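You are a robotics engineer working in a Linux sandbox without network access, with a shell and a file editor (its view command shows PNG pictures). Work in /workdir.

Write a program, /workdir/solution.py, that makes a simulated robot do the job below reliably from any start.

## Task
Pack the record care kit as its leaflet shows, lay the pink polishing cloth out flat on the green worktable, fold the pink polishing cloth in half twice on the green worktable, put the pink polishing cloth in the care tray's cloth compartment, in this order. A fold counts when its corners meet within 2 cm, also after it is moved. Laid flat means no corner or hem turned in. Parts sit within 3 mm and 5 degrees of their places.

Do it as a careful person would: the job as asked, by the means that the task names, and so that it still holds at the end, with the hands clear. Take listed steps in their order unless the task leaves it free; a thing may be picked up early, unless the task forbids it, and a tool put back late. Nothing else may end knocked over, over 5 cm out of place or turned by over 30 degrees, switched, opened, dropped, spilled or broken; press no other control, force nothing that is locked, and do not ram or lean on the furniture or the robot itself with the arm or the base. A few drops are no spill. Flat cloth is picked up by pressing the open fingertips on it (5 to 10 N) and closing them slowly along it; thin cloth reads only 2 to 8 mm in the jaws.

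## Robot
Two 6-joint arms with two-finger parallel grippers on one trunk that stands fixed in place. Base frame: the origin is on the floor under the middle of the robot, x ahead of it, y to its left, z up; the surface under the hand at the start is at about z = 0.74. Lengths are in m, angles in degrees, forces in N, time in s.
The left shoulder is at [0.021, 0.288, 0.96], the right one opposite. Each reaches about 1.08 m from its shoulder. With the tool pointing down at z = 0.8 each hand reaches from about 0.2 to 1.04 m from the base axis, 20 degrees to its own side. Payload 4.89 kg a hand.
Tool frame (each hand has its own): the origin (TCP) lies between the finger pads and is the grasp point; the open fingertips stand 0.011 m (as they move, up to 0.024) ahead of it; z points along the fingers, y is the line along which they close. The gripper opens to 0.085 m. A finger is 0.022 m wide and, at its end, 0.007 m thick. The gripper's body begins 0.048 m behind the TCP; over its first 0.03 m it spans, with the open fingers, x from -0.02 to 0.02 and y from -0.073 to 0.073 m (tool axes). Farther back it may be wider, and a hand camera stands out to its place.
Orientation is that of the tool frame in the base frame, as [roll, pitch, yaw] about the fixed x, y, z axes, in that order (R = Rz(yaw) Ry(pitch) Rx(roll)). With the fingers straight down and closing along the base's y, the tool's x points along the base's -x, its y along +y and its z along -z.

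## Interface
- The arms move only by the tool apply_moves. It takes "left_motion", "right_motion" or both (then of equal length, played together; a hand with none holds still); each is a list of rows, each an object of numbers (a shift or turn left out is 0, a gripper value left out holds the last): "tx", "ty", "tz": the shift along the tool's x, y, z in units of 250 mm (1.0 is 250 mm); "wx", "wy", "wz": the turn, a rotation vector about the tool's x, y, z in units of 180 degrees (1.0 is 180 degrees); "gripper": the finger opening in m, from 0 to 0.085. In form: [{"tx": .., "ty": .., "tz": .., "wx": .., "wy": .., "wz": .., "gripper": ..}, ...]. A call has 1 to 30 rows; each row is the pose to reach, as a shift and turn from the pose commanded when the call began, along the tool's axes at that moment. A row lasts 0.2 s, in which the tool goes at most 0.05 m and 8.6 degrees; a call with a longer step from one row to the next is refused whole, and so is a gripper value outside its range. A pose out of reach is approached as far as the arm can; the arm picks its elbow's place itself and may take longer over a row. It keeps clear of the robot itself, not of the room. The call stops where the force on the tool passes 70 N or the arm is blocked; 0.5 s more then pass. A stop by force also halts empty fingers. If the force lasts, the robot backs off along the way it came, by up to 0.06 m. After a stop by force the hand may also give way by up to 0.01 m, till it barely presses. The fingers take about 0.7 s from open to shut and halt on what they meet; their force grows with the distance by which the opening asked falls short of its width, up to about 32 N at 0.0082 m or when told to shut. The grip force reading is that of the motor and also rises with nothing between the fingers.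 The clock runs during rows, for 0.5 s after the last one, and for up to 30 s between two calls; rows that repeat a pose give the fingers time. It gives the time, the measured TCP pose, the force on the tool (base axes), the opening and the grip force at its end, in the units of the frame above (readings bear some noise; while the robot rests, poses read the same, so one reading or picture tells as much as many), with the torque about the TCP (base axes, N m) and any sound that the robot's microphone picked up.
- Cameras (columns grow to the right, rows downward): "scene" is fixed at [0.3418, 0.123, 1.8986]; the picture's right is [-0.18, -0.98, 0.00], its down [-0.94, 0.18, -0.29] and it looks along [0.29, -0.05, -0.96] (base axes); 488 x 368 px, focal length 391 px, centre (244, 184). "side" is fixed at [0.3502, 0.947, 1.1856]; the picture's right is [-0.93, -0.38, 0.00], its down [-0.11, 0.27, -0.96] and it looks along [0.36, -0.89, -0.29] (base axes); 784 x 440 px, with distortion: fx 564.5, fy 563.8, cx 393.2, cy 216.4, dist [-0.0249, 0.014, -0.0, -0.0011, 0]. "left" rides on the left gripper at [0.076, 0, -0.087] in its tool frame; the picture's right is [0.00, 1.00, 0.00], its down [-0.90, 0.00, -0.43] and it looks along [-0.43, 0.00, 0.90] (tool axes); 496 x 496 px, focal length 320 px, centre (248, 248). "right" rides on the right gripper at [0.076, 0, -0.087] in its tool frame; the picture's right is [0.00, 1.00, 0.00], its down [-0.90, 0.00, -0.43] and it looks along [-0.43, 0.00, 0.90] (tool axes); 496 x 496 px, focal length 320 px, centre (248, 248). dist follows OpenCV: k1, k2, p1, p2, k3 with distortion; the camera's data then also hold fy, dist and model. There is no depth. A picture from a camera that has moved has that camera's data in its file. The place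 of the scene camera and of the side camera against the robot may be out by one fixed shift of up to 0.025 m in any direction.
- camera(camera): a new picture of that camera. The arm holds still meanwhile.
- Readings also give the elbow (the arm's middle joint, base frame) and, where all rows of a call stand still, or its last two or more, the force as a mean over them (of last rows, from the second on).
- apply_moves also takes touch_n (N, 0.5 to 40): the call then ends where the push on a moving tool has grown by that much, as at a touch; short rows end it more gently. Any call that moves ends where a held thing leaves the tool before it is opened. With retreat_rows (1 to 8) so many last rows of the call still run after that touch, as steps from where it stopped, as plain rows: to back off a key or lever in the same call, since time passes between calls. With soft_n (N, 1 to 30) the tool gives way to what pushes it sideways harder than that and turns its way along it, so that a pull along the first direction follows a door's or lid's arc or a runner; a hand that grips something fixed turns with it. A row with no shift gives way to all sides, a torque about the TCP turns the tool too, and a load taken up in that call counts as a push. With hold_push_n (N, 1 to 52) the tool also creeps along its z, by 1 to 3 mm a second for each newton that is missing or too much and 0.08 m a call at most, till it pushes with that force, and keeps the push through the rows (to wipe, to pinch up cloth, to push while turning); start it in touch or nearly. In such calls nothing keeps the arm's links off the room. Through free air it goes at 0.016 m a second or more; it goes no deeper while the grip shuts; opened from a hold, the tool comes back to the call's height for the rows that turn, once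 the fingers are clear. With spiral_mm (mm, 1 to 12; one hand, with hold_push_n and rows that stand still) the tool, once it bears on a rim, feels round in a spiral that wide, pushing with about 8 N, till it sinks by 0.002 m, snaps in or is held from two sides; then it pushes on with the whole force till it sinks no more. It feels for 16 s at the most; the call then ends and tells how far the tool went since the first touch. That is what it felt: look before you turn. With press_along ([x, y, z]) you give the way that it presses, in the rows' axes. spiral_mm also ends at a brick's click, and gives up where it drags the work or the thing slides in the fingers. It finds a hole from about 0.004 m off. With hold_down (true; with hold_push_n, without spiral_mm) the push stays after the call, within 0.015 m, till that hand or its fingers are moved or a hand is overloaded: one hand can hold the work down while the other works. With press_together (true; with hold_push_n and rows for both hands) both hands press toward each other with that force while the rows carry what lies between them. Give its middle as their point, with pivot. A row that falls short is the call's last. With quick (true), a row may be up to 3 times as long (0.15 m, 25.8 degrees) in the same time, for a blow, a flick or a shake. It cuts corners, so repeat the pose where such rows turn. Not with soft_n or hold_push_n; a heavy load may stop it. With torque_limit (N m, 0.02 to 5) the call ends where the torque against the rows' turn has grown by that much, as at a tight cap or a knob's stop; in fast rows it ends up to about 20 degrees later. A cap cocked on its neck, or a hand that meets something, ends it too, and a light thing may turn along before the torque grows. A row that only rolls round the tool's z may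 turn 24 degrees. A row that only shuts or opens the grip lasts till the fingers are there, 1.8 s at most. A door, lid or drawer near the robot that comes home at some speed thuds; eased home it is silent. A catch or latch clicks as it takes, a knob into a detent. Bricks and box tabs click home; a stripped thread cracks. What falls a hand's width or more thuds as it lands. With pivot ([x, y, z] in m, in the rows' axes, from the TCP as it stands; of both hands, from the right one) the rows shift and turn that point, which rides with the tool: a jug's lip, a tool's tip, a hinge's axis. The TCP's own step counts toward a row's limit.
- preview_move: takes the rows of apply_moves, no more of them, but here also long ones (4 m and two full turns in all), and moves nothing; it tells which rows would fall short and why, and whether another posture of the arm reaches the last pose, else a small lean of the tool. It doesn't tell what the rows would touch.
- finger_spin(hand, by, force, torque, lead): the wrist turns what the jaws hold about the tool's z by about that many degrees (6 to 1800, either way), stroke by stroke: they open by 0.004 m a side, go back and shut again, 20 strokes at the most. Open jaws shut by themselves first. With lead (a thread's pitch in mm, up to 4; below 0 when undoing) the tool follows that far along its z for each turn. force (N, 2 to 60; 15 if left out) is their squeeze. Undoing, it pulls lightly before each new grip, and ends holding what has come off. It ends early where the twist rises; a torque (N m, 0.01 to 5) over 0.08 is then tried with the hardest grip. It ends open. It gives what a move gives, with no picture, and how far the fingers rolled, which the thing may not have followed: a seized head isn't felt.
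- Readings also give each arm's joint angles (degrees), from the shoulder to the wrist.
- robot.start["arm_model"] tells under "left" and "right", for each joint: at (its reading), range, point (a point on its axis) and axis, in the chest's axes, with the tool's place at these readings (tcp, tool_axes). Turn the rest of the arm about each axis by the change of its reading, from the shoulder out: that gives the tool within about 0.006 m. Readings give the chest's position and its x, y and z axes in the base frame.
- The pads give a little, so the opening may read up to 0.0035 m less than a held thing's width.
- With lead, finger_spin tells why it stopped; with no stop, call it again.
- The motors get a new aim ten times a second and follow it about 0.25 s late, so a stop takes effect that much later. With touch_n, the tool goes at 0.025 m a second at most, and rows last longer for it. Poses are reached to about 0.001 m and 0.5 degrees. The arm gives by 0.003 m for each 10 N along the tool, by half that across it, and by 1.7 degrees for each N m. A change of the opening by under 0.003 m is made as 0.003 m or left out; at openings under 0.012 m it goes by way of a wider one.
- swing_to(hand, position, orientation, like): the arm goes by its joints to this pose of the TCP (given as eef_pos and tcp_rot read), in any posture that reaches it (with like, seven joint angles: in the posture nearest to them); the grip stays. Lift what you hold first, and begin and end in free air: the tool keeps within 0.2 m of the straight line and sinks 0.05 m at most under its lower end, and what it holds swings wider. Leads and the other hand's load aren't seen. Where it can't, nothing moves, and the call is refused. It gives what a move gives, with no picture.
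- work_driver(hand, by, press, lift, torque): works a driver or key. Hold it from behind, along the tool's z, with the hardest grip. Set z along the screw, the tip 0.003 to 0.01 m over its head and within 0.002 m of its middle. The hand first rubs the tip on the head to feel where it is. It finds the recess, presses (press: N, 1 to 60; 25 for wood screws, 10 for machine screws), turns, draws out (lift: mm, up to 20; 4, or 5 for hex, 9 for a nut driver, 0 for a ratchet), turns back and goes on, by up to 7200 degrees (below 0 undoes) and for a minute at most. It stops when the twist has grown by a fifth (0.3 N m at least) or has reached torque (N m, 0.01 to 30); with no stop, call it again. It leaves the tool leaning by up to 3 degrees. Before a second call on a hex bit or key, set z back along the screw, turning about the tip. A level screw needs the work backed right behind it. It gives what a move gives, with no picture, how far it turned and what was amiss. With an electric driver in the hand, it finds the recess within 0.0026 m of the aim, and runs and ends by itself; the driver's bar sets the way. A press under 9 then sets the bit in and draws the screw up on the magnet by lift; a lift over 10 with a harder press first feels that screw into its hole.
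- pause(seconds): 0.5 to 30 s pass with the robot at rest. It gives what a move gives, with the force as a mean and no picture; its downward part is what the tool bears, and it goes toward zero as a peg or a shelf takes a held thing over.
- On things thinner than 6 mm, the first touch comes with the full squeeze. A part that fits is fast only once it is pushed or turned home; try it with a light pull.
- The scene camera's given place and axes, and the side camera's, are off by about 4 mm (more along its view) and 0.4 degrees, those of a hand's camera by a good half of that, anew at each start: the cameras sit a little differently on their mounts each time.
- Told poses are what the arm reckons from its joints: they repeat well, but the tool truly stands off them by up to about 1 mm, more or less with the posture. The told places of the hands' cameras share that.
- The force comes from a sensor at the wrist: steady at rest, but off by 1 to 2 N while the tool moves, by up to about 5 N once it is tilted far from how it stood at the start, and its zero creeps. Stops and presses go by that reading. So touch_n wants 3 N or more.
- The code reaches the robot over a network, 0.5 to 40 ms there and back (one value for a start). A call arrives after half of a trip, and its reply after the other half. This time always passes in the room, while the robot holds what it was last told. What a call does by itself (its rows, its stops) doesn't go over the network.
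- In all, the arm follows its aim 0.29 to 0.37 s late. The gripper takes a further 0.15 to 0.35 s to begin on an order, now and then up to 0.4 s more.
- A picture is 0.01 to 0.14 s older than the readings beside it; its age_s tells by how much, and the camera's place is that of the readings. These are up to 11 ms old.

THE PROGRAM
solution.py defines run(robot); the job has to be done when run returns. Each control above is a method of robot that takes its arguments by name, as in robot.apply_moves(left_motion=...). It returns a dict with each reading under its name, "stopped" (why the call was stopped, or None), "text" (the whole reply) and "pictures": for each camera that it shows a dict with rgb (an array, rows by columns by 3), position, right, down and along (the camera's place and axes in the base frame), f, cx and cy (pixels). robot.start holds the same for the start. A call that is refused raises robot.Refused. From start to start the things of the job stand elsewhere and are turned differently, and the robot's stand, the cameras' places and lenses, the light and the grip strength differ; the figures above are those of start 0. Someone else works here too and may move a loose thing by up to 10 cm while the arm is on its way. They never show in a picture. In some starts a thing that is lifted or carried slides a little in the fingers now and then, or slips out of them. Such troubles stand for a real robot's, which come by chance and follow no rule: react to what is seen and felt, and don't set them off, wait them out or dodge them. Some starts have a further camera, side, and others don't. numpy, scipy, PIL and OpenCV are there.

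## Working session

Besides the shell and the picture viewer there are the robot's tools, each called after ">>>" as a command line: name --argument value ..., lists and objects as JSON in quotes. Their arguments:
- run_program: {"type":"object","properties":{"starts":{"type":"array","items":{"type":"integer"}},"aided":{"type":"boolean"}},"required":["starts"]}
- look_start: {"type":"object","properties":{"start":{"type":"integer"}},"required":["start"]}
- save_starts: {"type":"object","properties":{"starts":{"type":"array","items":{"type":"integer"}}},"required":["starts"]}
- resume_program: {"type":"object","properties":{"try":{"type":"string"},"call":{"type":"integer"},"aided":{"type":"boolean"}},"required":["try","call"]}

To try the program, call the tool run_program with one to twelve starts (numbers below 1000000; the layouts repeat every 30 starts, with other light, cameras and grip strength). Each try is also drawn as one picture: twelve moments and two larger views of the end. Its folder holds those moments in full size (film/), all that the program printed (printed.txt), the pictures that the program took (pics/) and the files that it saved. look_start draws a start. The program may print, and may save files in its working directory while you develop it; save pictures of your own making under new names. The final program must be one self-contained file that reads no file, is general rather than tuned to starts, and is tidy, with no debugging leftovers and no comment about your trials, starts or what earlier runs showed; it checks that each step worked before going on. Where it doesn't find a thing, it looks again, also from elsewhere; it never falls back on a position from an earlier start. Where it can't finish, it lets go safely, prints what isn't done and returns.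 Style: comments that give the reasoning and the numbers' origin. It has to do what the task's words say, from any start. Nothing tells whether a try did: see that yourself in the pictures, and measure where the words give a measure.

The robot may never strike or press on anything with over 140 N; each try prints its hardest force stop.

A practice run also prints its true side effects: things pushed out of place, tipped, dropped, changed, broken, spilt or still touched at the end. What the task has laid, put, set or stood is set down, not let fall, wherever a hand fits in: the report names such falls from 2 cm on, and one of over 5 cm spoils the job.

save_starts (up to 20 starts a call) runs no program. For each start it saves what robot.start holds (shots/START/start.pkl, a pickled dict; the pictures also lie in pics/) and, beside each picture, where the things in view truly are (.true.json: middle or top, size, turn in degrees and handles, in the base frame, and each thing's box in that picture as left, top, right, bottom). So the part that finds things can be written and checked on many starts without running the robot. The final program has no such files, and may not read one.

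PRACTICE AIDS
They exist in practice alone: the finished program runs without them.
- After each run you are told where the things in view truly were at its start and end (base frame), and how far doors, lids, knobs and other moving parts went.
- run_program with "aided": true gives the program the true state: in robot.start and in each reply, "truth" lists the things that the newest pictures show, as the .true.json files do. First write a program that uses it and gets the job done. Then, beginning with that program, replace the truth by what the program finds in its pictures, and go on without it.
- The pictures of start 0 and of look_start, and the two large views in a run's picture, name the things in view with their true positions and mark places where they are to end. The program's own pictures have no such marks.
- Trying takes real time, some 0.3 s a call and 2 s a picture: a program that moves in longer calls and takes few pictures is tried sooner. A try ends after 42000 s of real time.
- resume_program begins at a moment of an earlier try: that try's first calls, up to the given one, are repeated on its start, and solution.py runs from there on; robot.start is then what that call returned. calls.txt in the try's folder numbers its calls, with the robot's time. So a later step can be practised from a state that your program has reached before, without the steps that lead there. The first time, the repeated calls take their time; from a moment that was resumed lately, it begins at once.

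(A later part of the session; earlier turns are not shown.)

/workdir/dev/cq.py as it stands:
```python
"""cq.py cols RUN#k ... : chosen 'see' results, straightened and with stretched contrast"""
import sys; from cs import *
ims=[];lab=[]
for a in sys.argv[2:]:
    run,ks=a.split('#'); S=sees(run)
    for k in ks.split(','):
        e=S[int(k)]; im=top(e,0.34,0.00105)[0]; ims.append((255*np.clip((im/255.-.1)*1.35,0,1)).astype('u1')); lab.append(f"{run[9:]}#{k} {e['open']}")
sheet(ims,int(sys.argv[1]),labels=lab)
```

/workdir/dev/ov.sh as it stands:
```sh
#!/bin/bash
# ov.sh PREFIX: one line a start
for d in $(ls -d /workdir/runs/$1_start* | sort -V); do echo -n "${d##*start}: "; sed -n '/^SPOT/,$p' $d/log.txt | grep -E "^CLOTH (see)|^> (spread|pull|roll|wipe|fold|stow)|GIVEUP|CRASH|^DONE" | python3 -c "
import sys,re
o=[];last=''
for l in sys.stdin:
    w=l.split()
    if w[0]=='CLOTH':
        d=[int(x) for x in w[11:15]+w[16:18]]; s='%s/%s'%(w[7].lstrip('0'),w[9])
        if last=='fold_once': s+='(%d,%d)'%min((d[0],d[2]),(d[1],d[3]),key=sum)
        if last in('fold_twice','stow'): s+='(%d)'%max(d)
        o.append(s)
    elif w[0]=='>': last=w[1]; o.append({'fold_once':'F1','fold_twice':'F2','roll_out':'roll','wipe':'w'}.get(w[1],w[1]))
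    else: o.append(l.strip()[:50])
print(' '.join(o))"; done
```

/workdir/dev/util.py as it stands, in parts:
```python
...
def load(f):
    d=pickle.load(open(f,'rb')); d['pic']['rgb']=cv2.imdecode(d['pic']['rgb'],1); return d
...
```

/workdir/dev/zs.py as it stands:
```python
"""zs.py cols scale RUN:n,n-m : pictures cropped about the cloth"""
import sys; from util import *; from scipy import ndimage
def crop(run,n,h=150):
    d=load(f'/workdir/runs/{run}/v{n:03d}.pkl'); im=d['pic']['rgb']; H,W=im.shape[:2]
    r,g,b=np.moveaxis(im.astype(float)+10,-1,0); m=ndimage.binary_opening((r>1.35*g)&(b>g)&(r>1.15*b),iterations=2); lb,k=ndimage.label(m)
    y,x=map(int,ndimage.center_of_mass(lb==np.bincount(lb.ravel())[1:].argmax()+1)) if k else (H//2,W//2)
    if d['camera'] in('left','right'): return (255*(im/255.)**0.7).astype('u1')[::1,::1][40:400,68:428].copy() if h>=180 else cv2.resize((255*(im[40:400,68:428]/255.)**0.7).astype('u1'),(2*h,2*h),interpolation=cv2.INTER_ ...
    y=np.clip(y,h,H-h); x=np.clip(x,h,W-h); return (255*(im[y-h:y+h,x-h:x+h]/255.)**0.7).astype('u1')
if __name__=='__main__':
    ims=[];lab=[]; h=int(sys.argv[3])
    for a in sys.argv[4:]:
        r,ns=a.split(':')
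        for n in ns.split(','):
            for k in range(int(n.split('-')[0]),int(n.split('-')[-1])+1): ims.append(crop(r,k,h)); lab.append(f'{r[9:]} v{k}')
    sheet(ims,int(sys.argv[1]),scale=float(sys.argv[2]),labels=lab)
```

View /tmp/m.png

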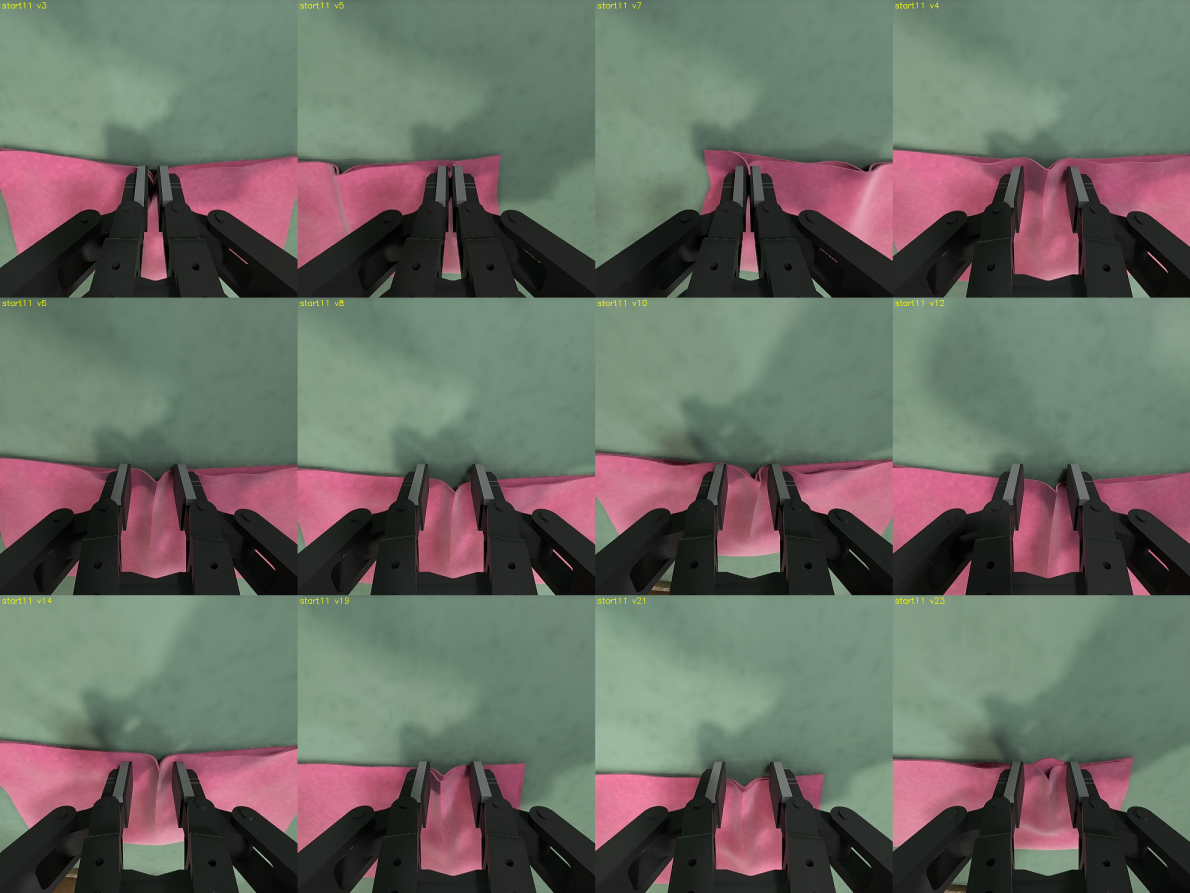

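```bash
cd /workdir; dev/ov.sh 046 | cut -c1-330; for d in $(ls -d runs/046_start* | sort -V); do echo -n "${d##*start}: "; awk '/^> stow/{f=1} f&&/pic v/{printf "%s:%s ",$3,substr($4,1,2)} /^< put_away/{if(f){print ""; exit}}' $d/log.txt; echo; done | grep -v '^$'
```

```text
1: .32/56 pull .81/21 spread .94/17 spread .97/15 F1 .52/13(8,4) F2 .29/29(59) .29/29(59) pull .27/37 spread .46/26 pull .36/33 spread .66/42 spread .92/17 spread .89/28 spread .93/17 spread .93/22 spread .92/17 spread .95/17 spread .92/17 spread .92/17 spread .94/18 GIVEUP dev time
3: .32/61 pull .76/23 spread .93/17 spread .95/20 spread .86/30 spread .92/26 spread .92/21 spread .96/21 spread 1.0/11 F1 .53/12(6,4) F2 .27/30(37) stow .24/43(36) DONE
5: .32/62 pull .94/21 spread .96/18 spread .91/27 spread .97/17 spread .93/26 spread .97/16 spread .96/19 spread .98/17 F1 .52/10(3,2) F2 .27/15(12) stow .24/46(14) DONE
7: .28/50 pull .83/24 spread .99/11 F1 .52/12(7,6) F2 .29/29(49) .29/29(49) pull .3/31 spread .26/47 pull .35/49 spread .37/50 pull .28/50 spread .39/38 pull .36/35 spread .43/30 pull .48/36 spread .24/48 pull .26/50 pull .24/43 spread .24/53 pull .42/48 GIVEUP dev time
9: .31/62 pull .82/21 spread .91/20 spread .91/28 spread .99/9 F1 .52/12(3,2) F2 .27/16(13) stow .26/40(25) DONE
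12: .3/64 pull .34/37 spread .44/31 pull .49/36 spread .7/37 spread .96/16 spread .94/16 spread .95/14 pull .51/28 spread .51/28 spread .51/28 spread .51/28 spread .51/28 spread .51/28 spread .51/28 spread .51/28 spread .51/28 spread .51/28 spread .51/28 spread .51/28 spread .51/28 spread .51/28 spread .51/28 spread .51/28 sprea
15: .3/57 pull .8/18 spread .98/18 spread .95/19 spread .93/30 spread .95/17 spread .92/28 spread .93/21 spread .92/28 spread .92/23 spread .93/25 spread .92/23 spread .95/18 spread .91/27 spread .98/15 F1 .52/12(5,5) F2 .29/27(46) .29/27(46) pull .29/31 spread .51/29 pull .42/47 spread .73/33 GIVEUP dev time
18: .34/61 pull .83/32 spread .9/24 spread .97/18 F1 .51/15(14,3) F2 .26/27(27) stow .24/51(61) .24/51(61) pull pull pull pull pull pull .28/36 spread .34/34 pull .4/31 spread .42/40 pull .37/50 spread .61/37 spread .68/41 spread .68/40 spread .88/22 spread .82/31 pull .52/34 spread .43/44 GIVEUP dev time
21: .31/64 pull .81/21 spread .97/17 F1 .52/11(3,4) F2 .29/27(42) .29/27(42) pull .25/34 spread .22/51 pull .27/41 spread .33/41 pull .47/48 spread .45/43 pull .51/39 spread .53/32 spread .56/40 spread .82/24 spread .86/27 spread .86/22 GIVEUP dev time
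24: .28/66 pull .76/22 spread .97/21 spread .9/30 spread .88/30 spread .96/13 spread .95/24 spread .97/17 F1 .51/12(2,3) F2 .26/19(20) stow .28/52(86) .28/52(86) pull .54/41 spread .41/41 pull .42/44 spread .65/30 spread .8/26 spread .82/27 spread .77/28 spread .29/48 GIVEUP dev time
27: .32/62 pull .81/21 spread .91/21 spread 1.0/11 F1 .52/12(8,4) F2 .27/23(26) stow .29/58(193) .29/58(193) pull pull pull pull pull pull pull .25/50 spread .27/42 pull .27/39 spread .43/42 pull .58/38 spread .54/38 spread .54/38 spread .5/39 spread .5/39 spread .39/43 pull .57/33 spread .84/30 spread .8/28 GIVEUP dev time
28: .35/55 pull .74/35 spread .7/31 spread .7/31 spread .7/31 pull .79/29 spread .92/20 spread .98/12 F1 .52/13(4,4) F2 .27/23(24) stow .26/64(152) .26/64(152) pull pull pull .24/51 pull .43/37 spread .54/38 spread .81/31 spread .71/37 spread .74/30 spread .8/24 spread .79/33 spread .84/28 spread .89/23 GIVEUP dev time
1: 
3: v050:si v051:sc v052:ri v053:ri 
5: v050:si v051:sc v052:ri v053:ri 
7: 
9: v037:si v038:sc v039:ri v040:ri 
12: 
15: 
18: v034:si v035:sc v036:ri v037:ri 
21: 
24: v046:si v047:sc v048:ri v049:ri 
27: v035:si v036:sc v037:ri v038:ri 
28: v043:si v044:sc v045:ri v046:ri 
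```

```bash
cd /workdir/dev; python zs.py 4 1.0 150 046_start5:49-52 046_start9:36-39 046_start3:49-52; grep -E "CLOTH (see|letgo|hanging)" ../runs/046_start5/log.txt | tail -4;  grep -E "CLOTH (see|letgo|hanging)" ../runs/046_start9/log.txt | tail -4; grep -E "CLOTH (see|letgo|hanging)" ../runs/046_start3/log.txt | tail -4
```

```text
CLOTH see 594,317,1 604,313,6 605,317,2 601,315,1 open 0.27 top 15 d 12 6 5 7 x 11 6
CLOTH hanging 494,-109,209 494,-109,215 497,-110,206 498,-107,206 open 0.15 top 231 d 6 10 3 5 x 4 10
CLOTH letgo 626,28,25 634,27,37 638,23,25 634,25,25 open 0.24 top 45 d 14 13 4 9 x 13 12
CLOTH see 626,28,25 633,28,35 639,24,24 635,25,25 open 0.24 top 46 d 12 13 4 9 x 14 11
CLOTH see 602,218,6 603,217,4 602,216,2 590,218,1 open 0.27 top 16 d 2 2 12 13 x 4 13
CLOTH hanging 502,-204,228 499,-210,209 500,-206,215 500,-213,202 open 0.16 top 233 d 20 7 15 28 x 13 8
CLOTH letgo 634,-66,38 635,-71,25 633,-67,26 622,-66,16 open 0.26 top 40 d 14 5 15 25 x 12 17
CLOTH see 634,-66,38 635,-71,25 633,-67,26 622,-66,16 open 0.26 top 40 d 14 5 15 25 x 12 17
CLOTH see 600,315,13 604,313,10 588,318,1 569,319,1 open 0.27 top 30 d 5 19 19 33 x 17 37
CLOTH hanging 602,-106,228 598,-110,208 597,-109,212 588,-119,192 open 0.16 top 232 d 21 4 24 41 x 17 21
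CLOTH letgo 740,30,41 737,27,26 734,29,24 720,14,16 open 0.24 top 43 d 16 4 22 36 x 18 24
CLOTH see 740,30,41 737,27,26 734,29,24 720,14,16 open 0.24 top 43 d 16 4 22 36 x 18 24
```

View /tmp/m.png

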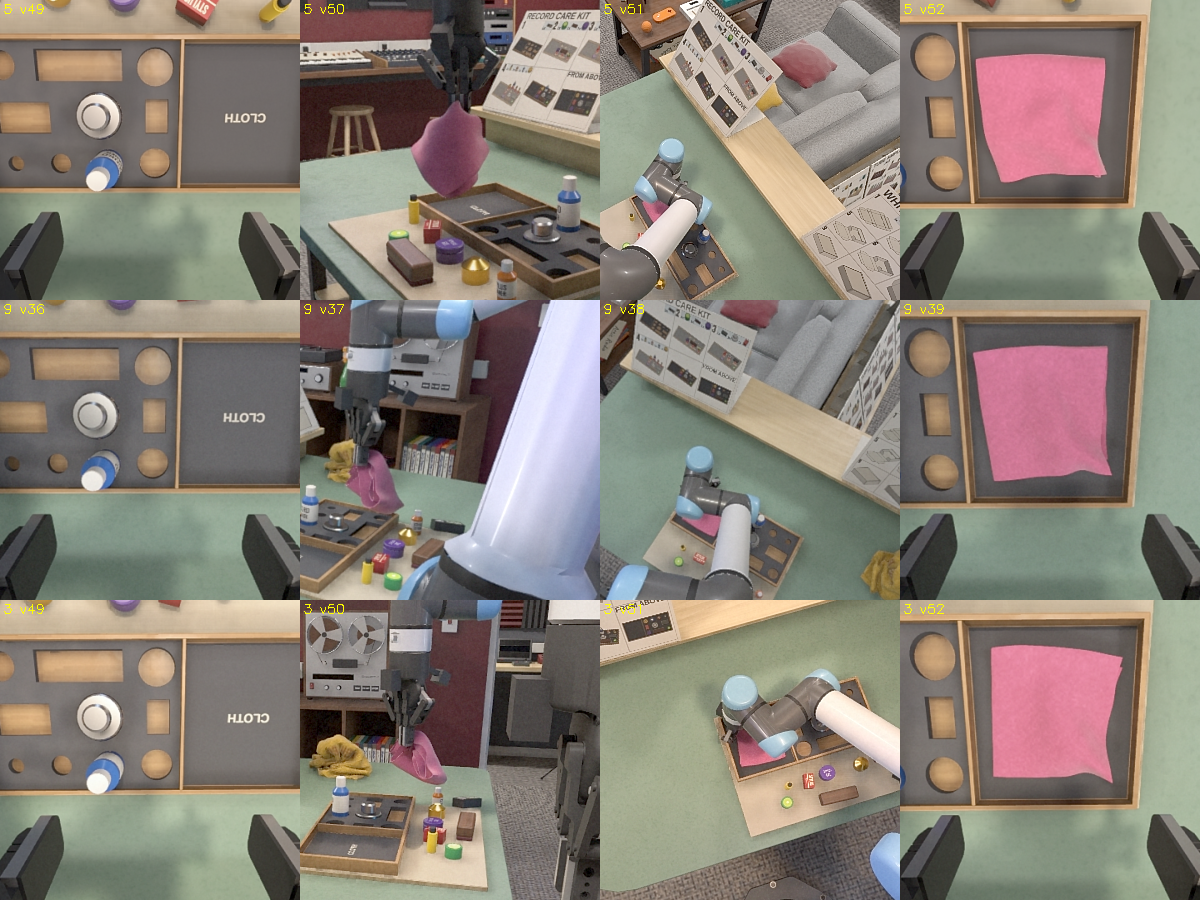

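```bash
cd /workdir/dev; python cq.py 4 046_start15#3,4,5,6 046_start3#2,3,5,6 046_start5#2,3,5,7; cat cs.py
```

```text
"""cs.py: all 'see' results of runs, straightened, with true corners.  cs.py cols first last RUN..."""
import sys,re,runpy,pickle; from util import *
G=runpy.run_path('/workdir/solution.py'); G=G['run'].__globals__
def sees(run):
    out=[];pic=None;L=open(f'/workdir/runs/{run}/log.txt').read().split('\n')
    try: mount=pickle.load(open(f'/workdir/runs/{run}/mount.pkl','rb'))[0]
    except Exception: mount={}
    for i,l in enumerate(L):
        m=re.search(r'pic v(\d+) (left|right)',l)
        if m: pic=int(m[1])
        if l.startswith('CLOTH see'):
            C=np.array([[float(x) for x in c.split(',')] for c in l.split()[2:6]])/1000
            act=next((x for x in L[i+1:] if x.startswith(('> ','FLAT','CLOTH see'))),'')
            out.append(dict(run=run,pic=pic,C=C,open=float(l.split()[7]),act=act,mount=mount))
    return out
def view(e):
    d=load(f"/workdir/runs/{e['run']}/v{e['pic']:03d}.pkl"); return G['View'](d['pic'],e['mount'].get(d['camera'],np.eye(4)),d['last'].get(d['camera']+'_finger_gap',.085))
def top(e,size=0.36,cell=0.0012,marks=True):
    V=view(e); o=G['Outline'].find(V); mid=o.middle if o else e['C'][:,:2].mean(0); P=G['Plan'](mid-size/2,mid+size/2,cell)
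    im=np.ascontiguousarray(P.straighten(V,V.rgb,.742)[0][::-1,::-1].clip(0,255).astype('u1')); n=P.shape[0]
    px=lambda p:tuple(int(v) for v in (n-1-P.index(p))[::-1])
    if marks:
        for k,c in enumerate(e['C']): cv2.putText(im,str(k),px(c[:2]),0,.4,(255,255,255) if c[2]<.004 else (0,255,255),1); cv2.circle(im,px(c[:2]),1,(255,255,255),-1)
    return im,px,V,o
if __name__=='__main__':
    cols,a,b=map(int,sys.argv[1:4]); ims=[];lab=[]
    for run in sys.argv[4:]:
        S=sees(run)
        for k in range(a,b+1):
            if k<len(S): ims.append(top(S[k])[0]); lab.append(f"{run[9:]}#{k} {S[k]['open']} {S[k]['act'][2:9]}")
            elif b-a+1==cols: ims.append(np.zeros((10,10,3),'u1')); lab.append('')
    sheet(ims,cols,labels=lab)
```

View /tmp/m.png

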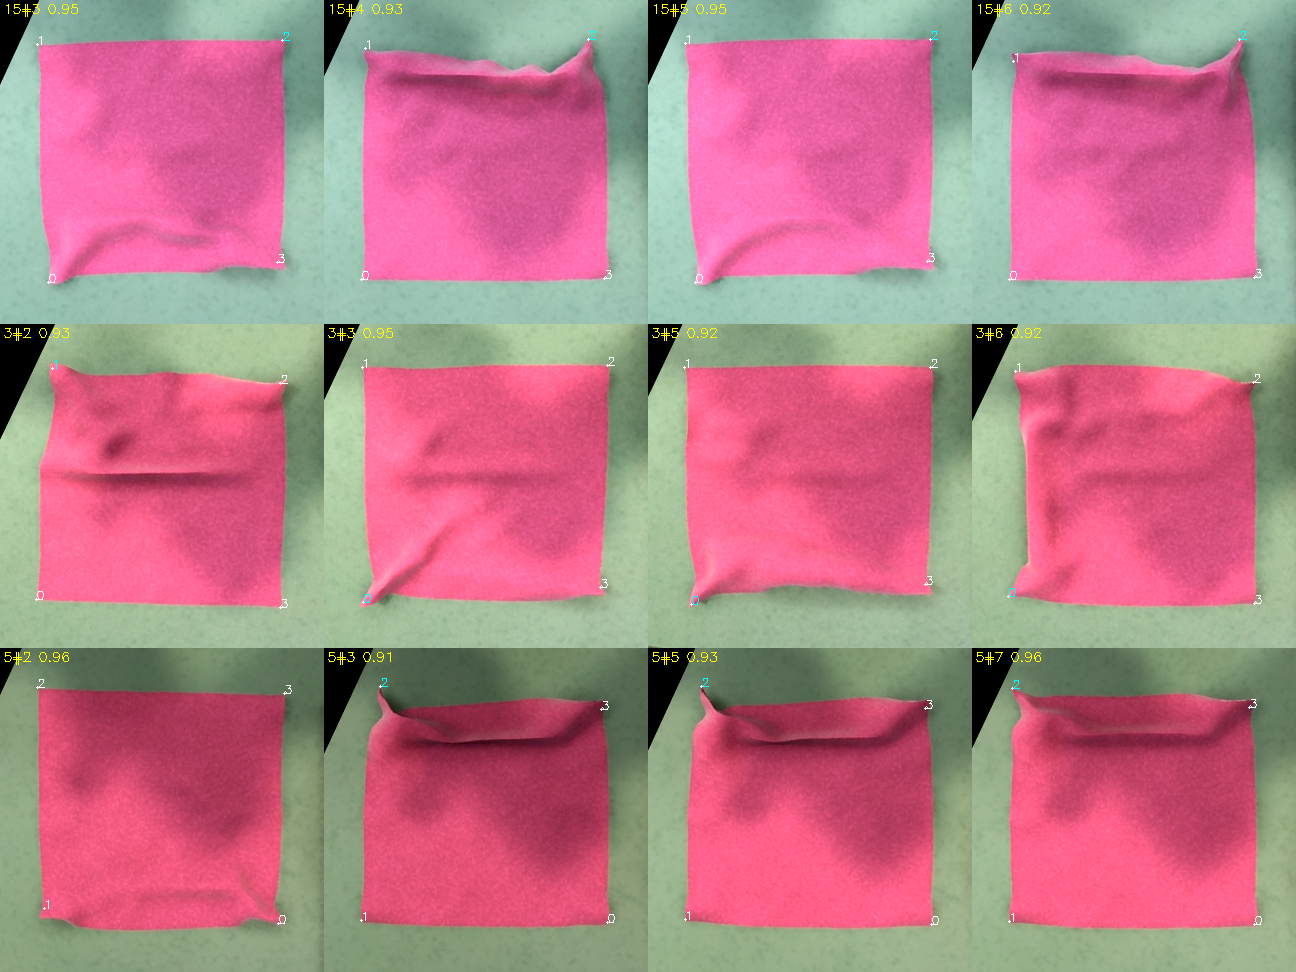

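```bash
cd /workdir; for d in $(ls -d runs/046_start* | sort -V); do echo "${d##*start}: $(awk '/^> fold_twice/{f=1} f&&/PINCH|CLOTH hanging|CLOTH see/{print} f&&/CLOTH see/{exit}' $d/log.txt | sed -E 's/CLOTH //; s/ open.*top/ top/; s/ d .*//' | tr '\n' '|')"; done; awk '/^> fold_twice/{f=1} f{print} f&&/CLOTH see/{exit}' runs/046_start27/log.txt | cut -c1-330
```

```text
1:   PINCH l 566,258 g46 lean0 -> 2.4; r 594,148 g46 lean5 -> 4.0;|hanging 678,285,25 663,248,1 657,246,1 658,270,23 top 150|see 602,259,21 639,236,2 637,236,1 587,261,12 top 29|
3:   PINCH l 566,303 g47 lean0 -> 2.9; r 595,193 g46 lean5 -> 2.9;|hanging 681,335,26 669,325,22 645,323,22 635,322,31 top 152|see 600,315,13 604,313,10 588,318,1 569,319,1 top 30|
5:   PINCH l 565,309 g47 lean0 -> 4.9; r 594,198 g46 lean5 -> 3.2;|hanging 646,331,24 669,338,28 664,337,22 648,330,22 top 152|see 594,317,1 604,313,6 605,317,2 601,315,1 top 15|
7:   PINCH l 567,358 g47 lean0 -> 2.8; r 595,247 g46 lean5 -> 2.8;|hanging 659,376,22 660,341,1 648,340,1 647,375,22 top 151|see 604,366,2 640,333,3 638,333,1 600,362,1 top 29|
9:   PINCH l 562,210 g46 lean0 -> 4.4; r 592,100 g46 lean5 -> 3.6;|hanging 667,232,23 668,230,21 644,222,20 642,230,28 top 152|see 602,218,6 603,217,4 602,216,2 590,218,1 top 16|
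12: 
15:   PINCH l 567,223 g46 lean0 -> 2.7; r 595,113 g46 lean5 -> 3.1;|hanging 673,249,23 671,216,1 654,213,1 656,237,23 top 151|see 603,232,7 638,202,6 636,202,5 599,226,6 top 27|
18:   PINCH l 564,259 g46 lean0 -> 3.6; r 593,148 g46 lean5 -> 3.2;|hanging 684,284,28 664,282,23 654,276,20 650,281,32 top 151|see 601,263,27 603,267,9 602,266,8 578,261,13 top 27|
21:   PINCH l 566,307 g46 lean0 -> 2.7; r 595,197 g46 lean5 -> 3.1;|hanging 671,335,23 679,307,1 655,312,3 637,328,23 top 150|see 595,322,1 630,300,5 625,300,1 597,315,1 top 27|
24:   PINCH l 565,204 g46 lean0 -> 4.6; r 594,94 g46 lean5 -> 3.0;|hanging 676,233,26 677,226,21 656,223,21 656,219,26 top 151|see 602,212,13 604,211,12 602,210,8 584,208,9 top 19|
27:   PINCH l 566,259 g46 lean0 -> 3.6; r 594,148 g46 lean5 -> 3.1;|hanging 678,289,25 665,281,19 649,278,20 639,277,29 top 151|see 602,270,10 606,269,3 599,268,1 580,270,1 top 23|
28:   PINCH l 567,307 g46 lean0 -> 2.9; r 595,198 g46 lean5 -> 3.1;|hanging 641,333,26 641,334,30 682,346,31 682,339,27 top 151|see 591,323,1 580,324,3 596,324,10 603,320,8 top 23|
> fold_twice 
 [125] apply 13 {'quick': True} real 9/1120 t 210.0  ('l', [0.5654, 0.3392, 0.9217], [-179.8, 0.0, 104.2], [-0.4, 0.1, -0.1], 0.0223) ('r', [0.594, 0.0652, 0.9219], [179.9, 4.8, -75.6], [0.1, 0.1, -0.6], 0.0852)
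 [126] apply 3 {'quick': True} real 5/1126 t 211.3  ('l', [0.5649, 0.2595, 0.8614], [-179.8, 0.0, 104.3], [-0.2, 0.4, 0.0], 0.0463) ('r', [0.5943, 0.1451, 0.8625], [179.9, 5.1, -75.6], [0.1, -0.3, 0.0], 0.0463)
 [127] apply 4  real 5/1130 t 212.8  ('l', [0.5654, 0.2596, 0.791], [-179.8, 0.0, 104.3], [-0.3, 0.1, -0.2], 0.0463) ('r', [0.5943, 0.1453, 0.7922], [179.9, 5.1, -75.6], [-0.3, -0.3, -0.2], 0.0463)
 [128] apply 4  real 12/1142 t 214.3  ('l', [0.5658, 0.2597, 0.7649], [-179.8, 0.0, 104.3], [-0.1, -0.1, 1.0], 0.0463) ('r', [0.5944, 0.1451, 0.7651], [179.9, 5.1, -76.1], [0.0, 0.0, -0.6], 0.0463)
 [129] apply 8 {'hold_push_n': 20.0} real 110/1252 t 222.2  ('l', [0.5668, 0.2591, 0.7662], [179.5, 0.3, 104.1], [-1.6, 0.5, 18.9], 0.0041) ('r', [0.5956, 0.1472, 0.7657], [-179.5, 4.9, -76.2], [-2.1, -1.1, 20.5], 0.0031)
 [130] apply 2  real 16/1268 t 223.3  ('l', [0.5661, 0.2589, 0.768], [179.7, 0.2, 104.1], [0.1, -0.9, 0.1], 0.0036) ('r', [0.5944, 0.146, 0.766], [-179.8, 4.9, -76.2], [0.1, 1.8, 2.0], 0.0031)
  PINCH l 566,259 g46 lean0 -> 3.6; r 594,148 g46 lean5 -> 3.1;
< take 20 -> True
 [131] apply 16  real 52/1320 t 227.2  ('l', [0.6579, 0.2784, 0.8985], [179.7, 0.1, 104.1], [-0.5, -1.4, -0.1], 0.0036) ('r', [0.6866, 0.166, 0.8978], [-179.8, 4.9, -76.2], [-0.4, 0.3, -0.4], 0.0031)
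 [132] pic v031 side fold_twice:
CLOTH hanging 678,289,25 665,281,19 649,278,20 639,277,29 open 0.09 top 151 d 16 16 13 41 x 31 28
  GRIP l:3/107 r:3/159 114 [-0.9695 -0.2452]
 [133] apply 12  real 40/1362 t 230.4  ('l', [0.4816, 0.2348, 0.7685], [150.1, 0.1, 104.1], [1.3, -1.1, 2.6], 0.0041) ('r', [0.5109, 0.1211, 0.7669], [-150.2, 5.1, -74.9], [0.1, 0.7, 0.5], 0.0031)
< drape (left,right),[-0.969 -0.245],0.115,0.055 -> True
 [134] pic v032 scene fold_twice:
CLOTH letgo 602,271,10 606,269,2 599,269,1 580,270,1 open 0.26 top 21 d 9 7 19 24 x 10 26
 [135] apply 1  real 16/1379 t 231.9  ('l', [0.4815, 0.2349, 0.768], [150.0, 0.0, 104.1], [0.6, 0.3, 2.0], 0.0221) ('r', [0.5102, 0.1206, 0.7678], [-150.1, 5.0, -74.9], [1.0, -1.5, 2.2], 0.0223)
 [136] apply 3  real 8/1388 t 233.3  ('l', [0.4572, 0.2287, 0.8107], [150.0, 0.1, 104.1], [-0.2, -0.3, -0.2], 0.0221) ('r', [0.487, 0.1112, 0.8099], [-150.1, 5.1, -74.9], [0.1, -0.7, -0.7], 0.0223)
< fold_twice  -> None
 [137] apply 2  real 3/1391 t 234.4  ('l', [0.4574, 0.2286, 0.8895], [150.1, 0.1, 104.1], [0.4, -0.4, 0.0], 0.0221) ('r', [0.4871, 0.1106, 0.8898], [-150.2, 5.1, -74.9], [-0.5, -0.5, -0.4], 0.0223)
 [138] apply 7 {'quick': True} real 6/1397 t 236.5  ('l', [0.4203, 0.6192, 1.0215], [180.0, 0.0, 179.7], [-0.2, -0.3, 0.0], 0.0221)
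 [139] apply 8 {'quick': True} real 5/1403 t 238.8  ('r', [0.6116, 0.1967, 0.9788], [-180.0, -12.0, -179.9], [0.4, 0.2, -0.6], 0.0852)
 [140] pic v033 right 
CLOTH see 602,270,10 606,269,3 599,268,1 580,270,1 open 0.27 top 23 d 8 7 19 24 x 10 26
```

```bash
cd /workdir; cat runs/046_start*/log.txt | grep -oE "t [0-9.]+ [a-z][^(]*\(" | sed -E 's/^t [0-9.]+ //; s/[0-9.]+/N/g' | sort | uniq -c | sort -rn | head; cat src/25_kit.py src/42_tray.py | head -90; sed -n 1,163p src/50_bench.py | grep -nE "def |^[A-Z_]+ =" ; grep -n -A22 "def clearance" src/50_bench.py
```

```text
     90 stopped in row N (
# ------------------------------------------------------------------------------------------------
# The kit
# ------------------------------------------------------------------------------------------------

# Heights in the tray. Its frame has z = 0 on the room's floor, and x along it toward the pockets.
POCKET_FLOOR, FOAM_TOP, TRAY_TOP = 0.755, 0.765, 0.773
POCKET_DEPTH = FOAM_TOP - POCKET_FLOOR
TRAY_SIZE = np.array([0.420, 0.190])
POCKET_PLAY = 0.002                 # a pocket is this much wider than its part


def outline(size, spacing):
    """Points round a circle (size: diameter) or a rectangle (length, width), and their outward normals."""
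    if len(size) == 1:
        outward = toward(np.linspace(0, 360, max(6, round(np.pi * size[0] / spacing)), endpoint=False)).T
        return outward * size[0] / 2, outward
    points, normals = [], []
    for outward in np.array([[1.0, 0], [0, 1], [-1, 0], [0, -1]]):
        count = max(2, round(abs(outward[::-1] @ size) / spacing))
        points.append((outward / 2 + outward[::-1] * ((np.arange(count)[:, None] + 0.5) / count - 0.5)) * size)
        normals.append(np.tile(outward, (count, 1)))
    return np.vstack(points), np.vstack(normals)


def outside(size, points):
    """How far points lie outside such an outline; negative within."""
    if len(size) == 1:
        return np.hypot(points[..., 0], points[..., 1]) - size[0] / 2
    return np.maximum(abs(points[..., 0]) - size[0] / 2, abs(points[..., 1]) - size[1] / 2)


def block_distance(across, above):
    """Distance from an upright block, given how far a point lies outside its outline and its height range."""
    return np.hypot(np.maximum(across, 0), np.maximum(above, 0)) + np.minimum(np.maximum(across, above), 0)


# ------------------------------------------------------------------------------------------------
# Finding the tray
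# ------------------------------------------------------------------------------------------------

# The tray's two dark bays as (middle along it, size).
FOAM_BAY = (0.084, np.array([0.238, 0.178]))
CLOTH_BAY = (-0.122, np.array([0.166, 0.178]))
WORK_AREA = ((0.15, -0.75), (1.00, 0.80))       # what the two hands reach of the table


def tray_borders(eye, filled):
    """Points on the borders between light wood and dark foam that show from there, each with the way to the wood."""
    points, ways = [], []
    for x, size in (FOAM_BAY, CLOTH_BAY):
        ring, outward = outline(size, 0.006)
        points.append(np.insert(ring + [x, 0], 2, TRAY_TOP, axis=1))
        ways.append(np.insert(outward, 2, 0, axis=1))
    for part in (part for part in KIT if part not in filled):
        size, local_eye = part.size + POCKET_PLAY, apply(inverse(part.pocket), eye)
        ring, outward = (np.insert(values, 2, 0, axis=1) for values in outline(size, 0.005))
        # A pocket's wooden floor is bounded by its rim on the near side and by its wall's foot on the far side.
        near = ((local_eye - ring) * outward).sum(1) > 0
        ring[:, 2], other = np.where(near, POCKET_DEPTH, 0), np.where(near, 0, POCKET_DEPTH)
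        through = ring + (local_eye - ring) * ((other - ring[:, 2]) / (local_eye[2] - ring[:, 2]))[:, None]
        shown = outside(size, through) < 1e-4
        points.append(apply(part.pocket, ring[shown]))
        ways.append(-outward[shown] @ part.pocket[:3, :3].T)
    return np.vstack(points), np.vstack(ways)


def match_tray(frame, view, reach, filled):
    """Like match_edges, for the tray's borders; it also tells which of them are in sight."""
    points, ways = tray_borders(apply(inverse(frame), view.eye), filled)
    pixels, normals = view.normals(apply(frame, points), np.cross(UP, ways) @ frame[:3, :3].T)
    normals *= np.sign(((view.project(apply(frame, points + 0.001 * ways)) - pixels) * normals).sum(1))[:, None]
    found, weight = view.find_edges(pixels, normals, reach, lambda steps: steps @ [0.8, 0.0, -0.5])
    return points, found, normals, weight, view.sees(pixels)


def refine_tray(frame, views, filled=(), reaches=(7, 4, 3, 2, 2), mount=None):
    """Fit the tray's place to the views, and with `mount` the camera's seat on the hand as well.

    Returns the tray's frame, the mount, and the share of the borders in view that were met.
    """
    for reach in reaches:
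        matches = [match_tray(frame, view, reach, filled) for view in views]

        def moved(change):
            return (nudged(frame, np.array([change[0], change[1], 0, 0, 0, change[2]])),
                    None if mount is None else nudged(mount, change[3:]))

        def residuals(change):
            trial, seat = moved(change)
            return np.concatenate([
5:SAFE_Z = 0.89                       # the TCP's height at which shut fingers pass over the tall bottle
6:PARKED = {"left": tool([0.40, 0.60, 1.05]), "right": tool([0.42, -0.45, 1.05])}
7:TRAY_MET = 0.35                     # a true fit meets about 0.7 of the tray's borders, a false one under 0.2
10:def overlook(point, height, yaw=0.0, lean=12.0):
18:def hand_points(opening):
30:    def __init__(self, robot):
39:    def look(self, hand):
43:    def view_from(self, hand, frame):
50:    def places(self):
53:    def clearance(self, points, but=None):
66:    def without_parts(self, view, extra=()):
74:    def track_tray(self, views, held=()):
76:        def fit_from(frame):
90:    def calibrate(self, hand, far_views):
111:    def overview(self, round_number=0):
120:    def take_stock(self):
132:    def recheck(self, views):
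144:    def is_seated(self, part, views):
151:    def hunt(self, part):
53:    def clearance(self, points, but=None):
54-        """The least distance of these points from the parts and the tray."""
55-        local = apply(inverse(self.tray), points)
56-        foam, cloth = (outside(size, local - [x, 0, 0]) for x, size in (FOAM_BAY, CLOTH_BAY))
57-        walls = np.maximum(outside(TRAY_SIZE, local), -np.minimum(foam, cloth))
58-        least = min(block_distance(across, local[:, 2] - top).min()
59-                    for across, top in ((walls, TRAY_TOP), (foam, FOAM_TOP), (cloth, POCKET_FLOOR)))
60-        for part, frame in self.places().items():
61-            near = points[dist(points, part.middle(frame)) < np.hypot(part.radius, part.height / 2) + 0.03]
62-            if part is not but and len(near):
63-                least = min(least, part.distance(apply(inverse(frame), near)).min())
64-        return least
65-
66-    def without_parts(self, view, extra=()):
67-        """A copy of the view in which the known parts block the sight."""
68-        other = copy.copy(view)
69-        other.clear = view.clear.copy()
70-        for part, frame in [*self.places().items(), *extra]:
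71-            other.hide(apply(frame, part.edge))
72-        return other
73-
74-    def track_tray(self, views, held=()):
75-        """Bring the tray's place up to date, searching if it has been moved; False if it isn't to be seen."""
```

```bash
cd /workdir; cat dev/mock2.py; cat dev/trace.py
```

```text
"""Dry run of the cloth code on drawn pictures: python dev/mock2.py [start]"""
import sys,os,runpy,numpy as np,cv2
sys.path.insert(0,'/workdir/dev'); from mock import *
n=int(sys.argv[1]) if len(sys.argv)>1 else 0; r=Robot(n); T={t['name']:t for t in r.truth}; os.makedirs('/tmp/mock',exist_ok=True); os.chdir('/tmp/mock')
G=runpy.run_path('/workdir/solution.py'); G=G['run'].__globals__
tx,ty=T['green worktable']['top'][:2]; C=np.array(T['pink polishing cloth']['own_corners'])[:,:2]
d=G['unit'](C[2]-C[3]); l=G['left_of'](d); a=C[3]; b=C[2]
shape=[np.array([a,a+.07*d-.0*l-.05*l, (a+b)/2-.04*l, b-.05*d-.05*l, b, b-.05*d+.05*l,(a+b)/2+.16*l,a+.05*d+.07*l])]
def cam(s,camera):
    p=dict(s.start['pictures'].get(camera,s.start['pictures']['scene']))
    if camera in s.p:
        R=s.R[camera]; p.update(position=s.p[camera]+R@[.076,0,-.087],right=R[:,1],down=R@[-.903,0,-.43],along=R@[-.43,0,.903])
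        V=G['View'](p); im=np.zeros((496,496,3),'u1')+90
        P=V.on_plane(np.dstack(np.meshgrid(np.arange(496),np.arange(496))),.74)
        im[(P[...,0]>tx-.32)&(P[...,0]<tx+.27)&(abs(P[...,1]-ty)<.69)]=(117,136,114); im[(P[...,0]>tx-.29)&(P[...,0]<tx+.06)&(abs(P[...,1]-ty)<.2)]=(168,148,123)
        cv2.fillPoly(im,[V.project(np.insert(shape[0],2,.742,axis=1)).clip(-3000,3000).round().astype('i4')],(135,60,80)); p['rgb']=im
    return dict(pictures={camera:p},truth=s.truth,stopped=None,text='')
Robot.camera=cam
def ts(self): self.tray=G['pose']([*T['record care tray']['centre'][:2],0],G['spin'](G['UP'],T['record care tray']['yaw']))
G['Bench'].take_stock=ts; G['Bench'].track_tray=lambda s,*a: True
sq=np.array([[-1,-1],[1,-1],[1,1],[-1,1.]])
def after(cls,name,f):
    g=getattr(cls,name)
    def h(self,*a,**k): x=g(self,*a,**k); shape[0]=f(self,*a); return x
    setattr(cls,name,h)
def pulled(s,c,*a):
    a=s.landing; d=G['unit'](C[2]-a); l=G['left_of'](d); b=a+.25*d
    return np.array([a,a+.05*d-.05*l,b-.05*d-.05*l,b,b-.05*d+.05*l,(a+b)/2+.16*l,a+.05*d+.05*l])
F=G['Folder']; R=lambda a:G['spin'](G['UP'],a)[:2,:2].T; W=[0]
def wiped(s,*a): W[0]+=1; return s.spot+sq*([.118,.122] if W[0]<3 else .128)
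after(F,'pull',pulled); after(F,'spread',wiped); after(F,'fold_once',lambda s,*a:s.place+(sq*[.128,.064])@R(15)); after(F,'stow',lambda s,*a:s.place+sq*.064); after(F,'fold_twice',lambda s,*a:s.place+sq*.064@R(15))
ST=[]; pl=G['Arms'].play
def play(self,tracks,*a,**k):
    for h,t in tracks.items():
        m=max(self.stretch(h,f) for f in t); ST.append(round(m,3))
        if m>.99: G['log']('OVERSTRETCH',h,m)
    return pl(self,tracks,*a,**k)
G['Arms'].play=play
os.environ['NOPACK']='1'; G['run'](r); print(n,'sim time',round(r.t),'max stretch',max(ST))

def _short(x):
    if isinstance(x, Part): return x.name
    if isinstance(x, np.ndarray): return ('T%s/%.0f' % (x[:3, 3].round(4), angle_between(x[:3, 2], UP))) if x.shape == (4, 4) else str(x.round(3)) if x.size < 9 else 'arr'
    if isinstance(x, (tuple, list)): return '(' + ','.join(map(_short, x[:6])) + ')'
    if isinstance(x, dict): return '{' + ','.join(_short(k) for k in x) + '}'
    if isinstance(x, (float, np.floating)): return '%.4g' % x
    if isinstance(x, (bool, np.bool_, int, str, type(None), np.integer)): return str(x)
    return '.'
SPY = []
def trace(owner, *names, enter=False):
    for name in names:
        def wrap_(f, name=name):
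            def g(*a, **k):
                args = ','.join(s for s in map(_short, a) if s != '.')
                if enter:
                    log('>', name, args)
                    if SPY: old, SPY[0].tag = SPY[0].tag, name + ':' + args[:24]
                r = f(*a, **k)
                if enter and SPY: SPY[0].tag = old
                log('<', name, args[:40] if enter else args[:120], '->', _short(r)); return r
            return g
        if owner is None: globals()[name] = wrap_(globals()[name])
        else: setattr(owner, name, wrap_(getattr(owner, name)))
TN = dict(zip([p.name for p in KIT], ['green bubble level', 'walnut record brush', 'purple stylus gel pot', 'black stylus scale', 'silver record weight', 'red stylus box', 'yellow stylus brush', 'orange cleaner bottle', 'blue cleaner bottle', 'brass spindle adapter']))
def report_parts():
    t = TRUTH.get('record care tray')
    if not t: return
    T = pose([*t['centre'][:2], 0], spin(UP, t['yaw'])); bad = []
    for p in KIT:
        q = TRUTH.get(TN[p.name])
        if q and (dist(p.middle(T @ p.pocket), q['centre']) > 0.003 or q['tilt'] > 4): bad.append((p.name, q['centre'], q['tilt']))
    log('RESULT parts not seated:', bad)
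```

```bash
cd /workdir; cat runs/046_start*/log.txt | grep -oE "stopped in row [^']*" | sed -E 's/[0-9.]+/N/g' | sort | uniq -c | sort -rn | head; cat src/32_parts.py; sed -n 1,30p src/50_bench.py; python - <<'E'
import json,glob
for n in range(30):
    T={t['name']:t for f in glob.glob(f'shots/{n}/pics/*scene.true.json') for t in (lambda j:j if isinstance(j,list) else j['things'])(json.load(open(f)))}
    t=T['record care tray']; print(n,T['green worktable']['top'][:2],t['centre'][:2],t['yaw'],end=' | ')
E
```

```text
     34 stopped in row N (right hand): the force on the tool changed by as much as was asked; the commanded pose now lies on the row
     32 stopped in row N (left hand): the force on the tool changed by as much as was asked; the commanded pose now lies on the row
     24 stopped in row N (right hand): the held thing left the tool; the commanded pose is now the measured one (
     24 stopped in row N (right hand): the held thing left the tool; the commanded pose is now the measured one
     24 stopped in row N (left hand): the held thing left the tool; the commanded pose is now the measured one (
     24 stopped in row N (left hand): the held thing left the tool; the commanded pose is now the measured one
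      8 stopped in row N (left hand): the arm was blocked (arm near the other arm); the commanded pose is now the measured one (
      8 stopped in row N (left hand): the arm was blocked (arm near the other arm); the commanded pose is now the measured one
      2 stopped in row N (left hand): the force on the tool changed by as much as was asked (hand on the other arm); the commanded pose now lies on the row
# In the order of the leaflet (its steps 2, 3 and 4). Shapes and pockets are measured in close-ups.
KIT = [
    Part("bubble level", (32,), [(0.2, 0, "green"), (0.2, 22, "green"), (4, 22, "green")], "lime",
         pocket=(179, -62, 0), grip=(32, 12), marks=[((0, 0, 22), (5.6,), "white")]),
    Part("record brush", (102, 34), [(2, 0, "velvet"), (0.5, 6, "velvet"), (0.7, 29, "walnut"), (1.5, 32, "walnut")],
         "walnut", pocket=(86, -62, 0), grip=(34, 20)),
    Part("gel pot", (42,), [(0.8, 0, "purple"), (0, 24.5, "purple"), (1.2, 26, "purple")], "purple",
         pocket=(-6, -60, 0), grip=(42, 19)),
    Part("stylus scale", (66, 36), [(0.4, 0, "black"), (0, 21, "black")], "black",
         pocket=(159, 0, 0), grip=(36, 12),
         marks=[((19, 0, 22), (20,), "white"), ((-12, 0, 22), (32, 22), "display")]),
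    Part("record weight", (56,), [(0.4, 0, "silver"), (0, 14, "silver"), (2, 16, "silver"), (12, 17, "silver"),
                                  (12, 35, "silver"), (15, 38, "silver")], "silver",
         pocket=(64, -2, 0), grip=(32, 20)),
    Part("stylus box", (40, 26), [(0.2, 0, "red"), (0.2, 25.5, "red")], "red",
         pocket=(-8, -2, 90), grip=(26, 13),
         marks=[((0, -3.8, 25.5), (39, 2), "label"), ((0, 5.3, 25.5), (28, 10), "label")]),
    Part("stylus brush", (18,), [(0, 0, "yellow"), (0, 39, "yellow"), (3, 40.5, "yellow"), (3, 49, "black")], "black",
         pocket=(174, 58, 0), grip=(18, 20)),
    Part("orange bottle", (24,), [(0.3, 0, "orange"), (0, 11, "orange"), (0, 33, "label"), (0, 37.5, "orange"),
                                  (5, 44, "orange"), (5, 54.5, "white")], "white",
         pocket=(116, 58, 0), grip=(24, 18)),
    Part("blue bottle", (36,), [(0.3, 0, "blue"), (0, 19, "blue"), (0, 56.5, "label"), (0, 64.5, "blue"),
                                (7.5, 75.5, "blue"), (7.5, 94.5, "white")], "white",
         pocket=(54, 58, 0), grip=(36, 42)),
    Part("spindle adapter", (38,), [(0.2, 0, "brass"), (0, 22.5, "brass"), (12, 32, "brass")], "brass",
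         pocket=(-6, 58, 0), grip=(38, 12)),
]


# ------------------------------------------------------------------------------------------------
# What is known of the bench
# ------------------------------------------------------------------------------------------------

SAFE_Z = 0.89                       # the TCP's height at which shut fingers pass over the tall bottle
PARKED = {"left": tool([0.40, 0.60, 1.05]), "right": tool([0.42, -0.45, 1.05])}
TRAY_MET = 0.35                     # a true fit meets about 0.7 of the tray's borders, a false one under 0.2


def overlook(point, height, yaw=0.0, lean=12.0):
    """A tool pose whose camera is that high over the table and has the point clear of the fingers."""
    frame = tool(np.zeros(3), yaw, lean * toward(yaw))
    eye = np.array([*(np.asarray(point)[:2] - 0.03 * height * toward(yaw)), TABLE_Z + height])
    return shifted(frame, eye - apply(frame, CAMERA_IN_TOOL[:3, 3]))


@functools.lru_cache(maxsize=None)
def hand_points(opening):
    """Points over the gripper, its camera and the wrist, for clearance checks; the first 60 are on a fingertip."""
    weights = np.array([np.prod(np.where(list(itertools.product((0, 1), repeat=3)), mix, 1 - np.array(mix)), 1)
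                        for mix in itertools.product((0, 0.33, 0.67, 1), (0, 0.25, 0.5, 0.75, 1), (0, 0.5, 1))])
    camera = [(x, y, z) for z in (-0.072, -0.125) for x in (0.04, 0.10) for y in (-0.028, 0.028)]
    wrist = [(x, y, z) for z in (-0.16, -0.30) for x in (-0.06, 0.06) for y in (-0.06, 0.06)]
    return np.vstack([weights @ block for block in [*hand_blocks(opening), np.array(camera), np.array(wrist)]])


class Bench:
    """The tray and the parts as last seen, and the cameras that see them."""

    def __init__(self, robot):
0 [0.72, -0.18] [0.677, -0.2] -90.0 | 1 [0.72, -0.18] [0.677, -0.2] -90.0 | 2 [0.77, -0.13] [0.727, -0.15] -90.0 | 3 [0.72, -0.13] [0.677, -0.15] -90.0 | 4 [0.62, -0.08] [0.577, -0.1] -90.0 | 5 [0.62, -0.13] [0.577, -0.15] -90.0 | 6 [0.57, -0.18] [0.527, -0.2] -90.0 | 7 [0.72, -0.08] [0.677, -0.1] -90.0 | 8 [0.62, -0.18] [0.577, -0.2] -90.0 | 9 [0.62, -0.23] [0.577, -0.25] -90.0 | 10 [0.67, -0.23] [0.627, -0.25] -90.0 | 11 [0.62, -0.23] [0.577, -0.25] -90.0 | 12 [0.57, -0.13] [0.534, -0.21] 95.0 | 13 [0.67, -0.23] [0.627, -0.25] -90.0 | 14 [0.62, -0.18] [0.577, -0.2] -90.0 | 15 [0.67, -0.23] [0.627, -0.239] -89.0 | 16 [0.77, -0.18] [0.727, -0.2] -90.0 | 17 [0.57, -0.23] [0.527, -0.25] -90.0 | 18 [0.62, -0.18] [0.577, -0.2] -90.0 | 19 [0.67, -0.08] [0.627, -0.094] -91.0 | 20 [0.77, -0.18] [0.725, -0.209] -91.0 | 21 [0.72, -0.13] [0.677, -0.15] -90.0 | 22 [0.67, -0.18] [0.627, -0.2] -90.0 | 23 [0.62, -0.28] [0.577, -0.3] -90.0 | 24 [0.67, -0.23] [0.627, -0.25] -90.0 | 25 [0.67, -0.18] [0.627, -0.2] -90.0 | 26 [0.62, -0.23] [0.577, -0.25] -90.0 | 27 [0.67, -0.18] [0.627, -0.2] -90.0 | 28 [0.67, -0.13] [0.62, -0.322] 88.0 | 29 [0.62, -0.28] [0.577, -0.3] -90.0 | 
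```

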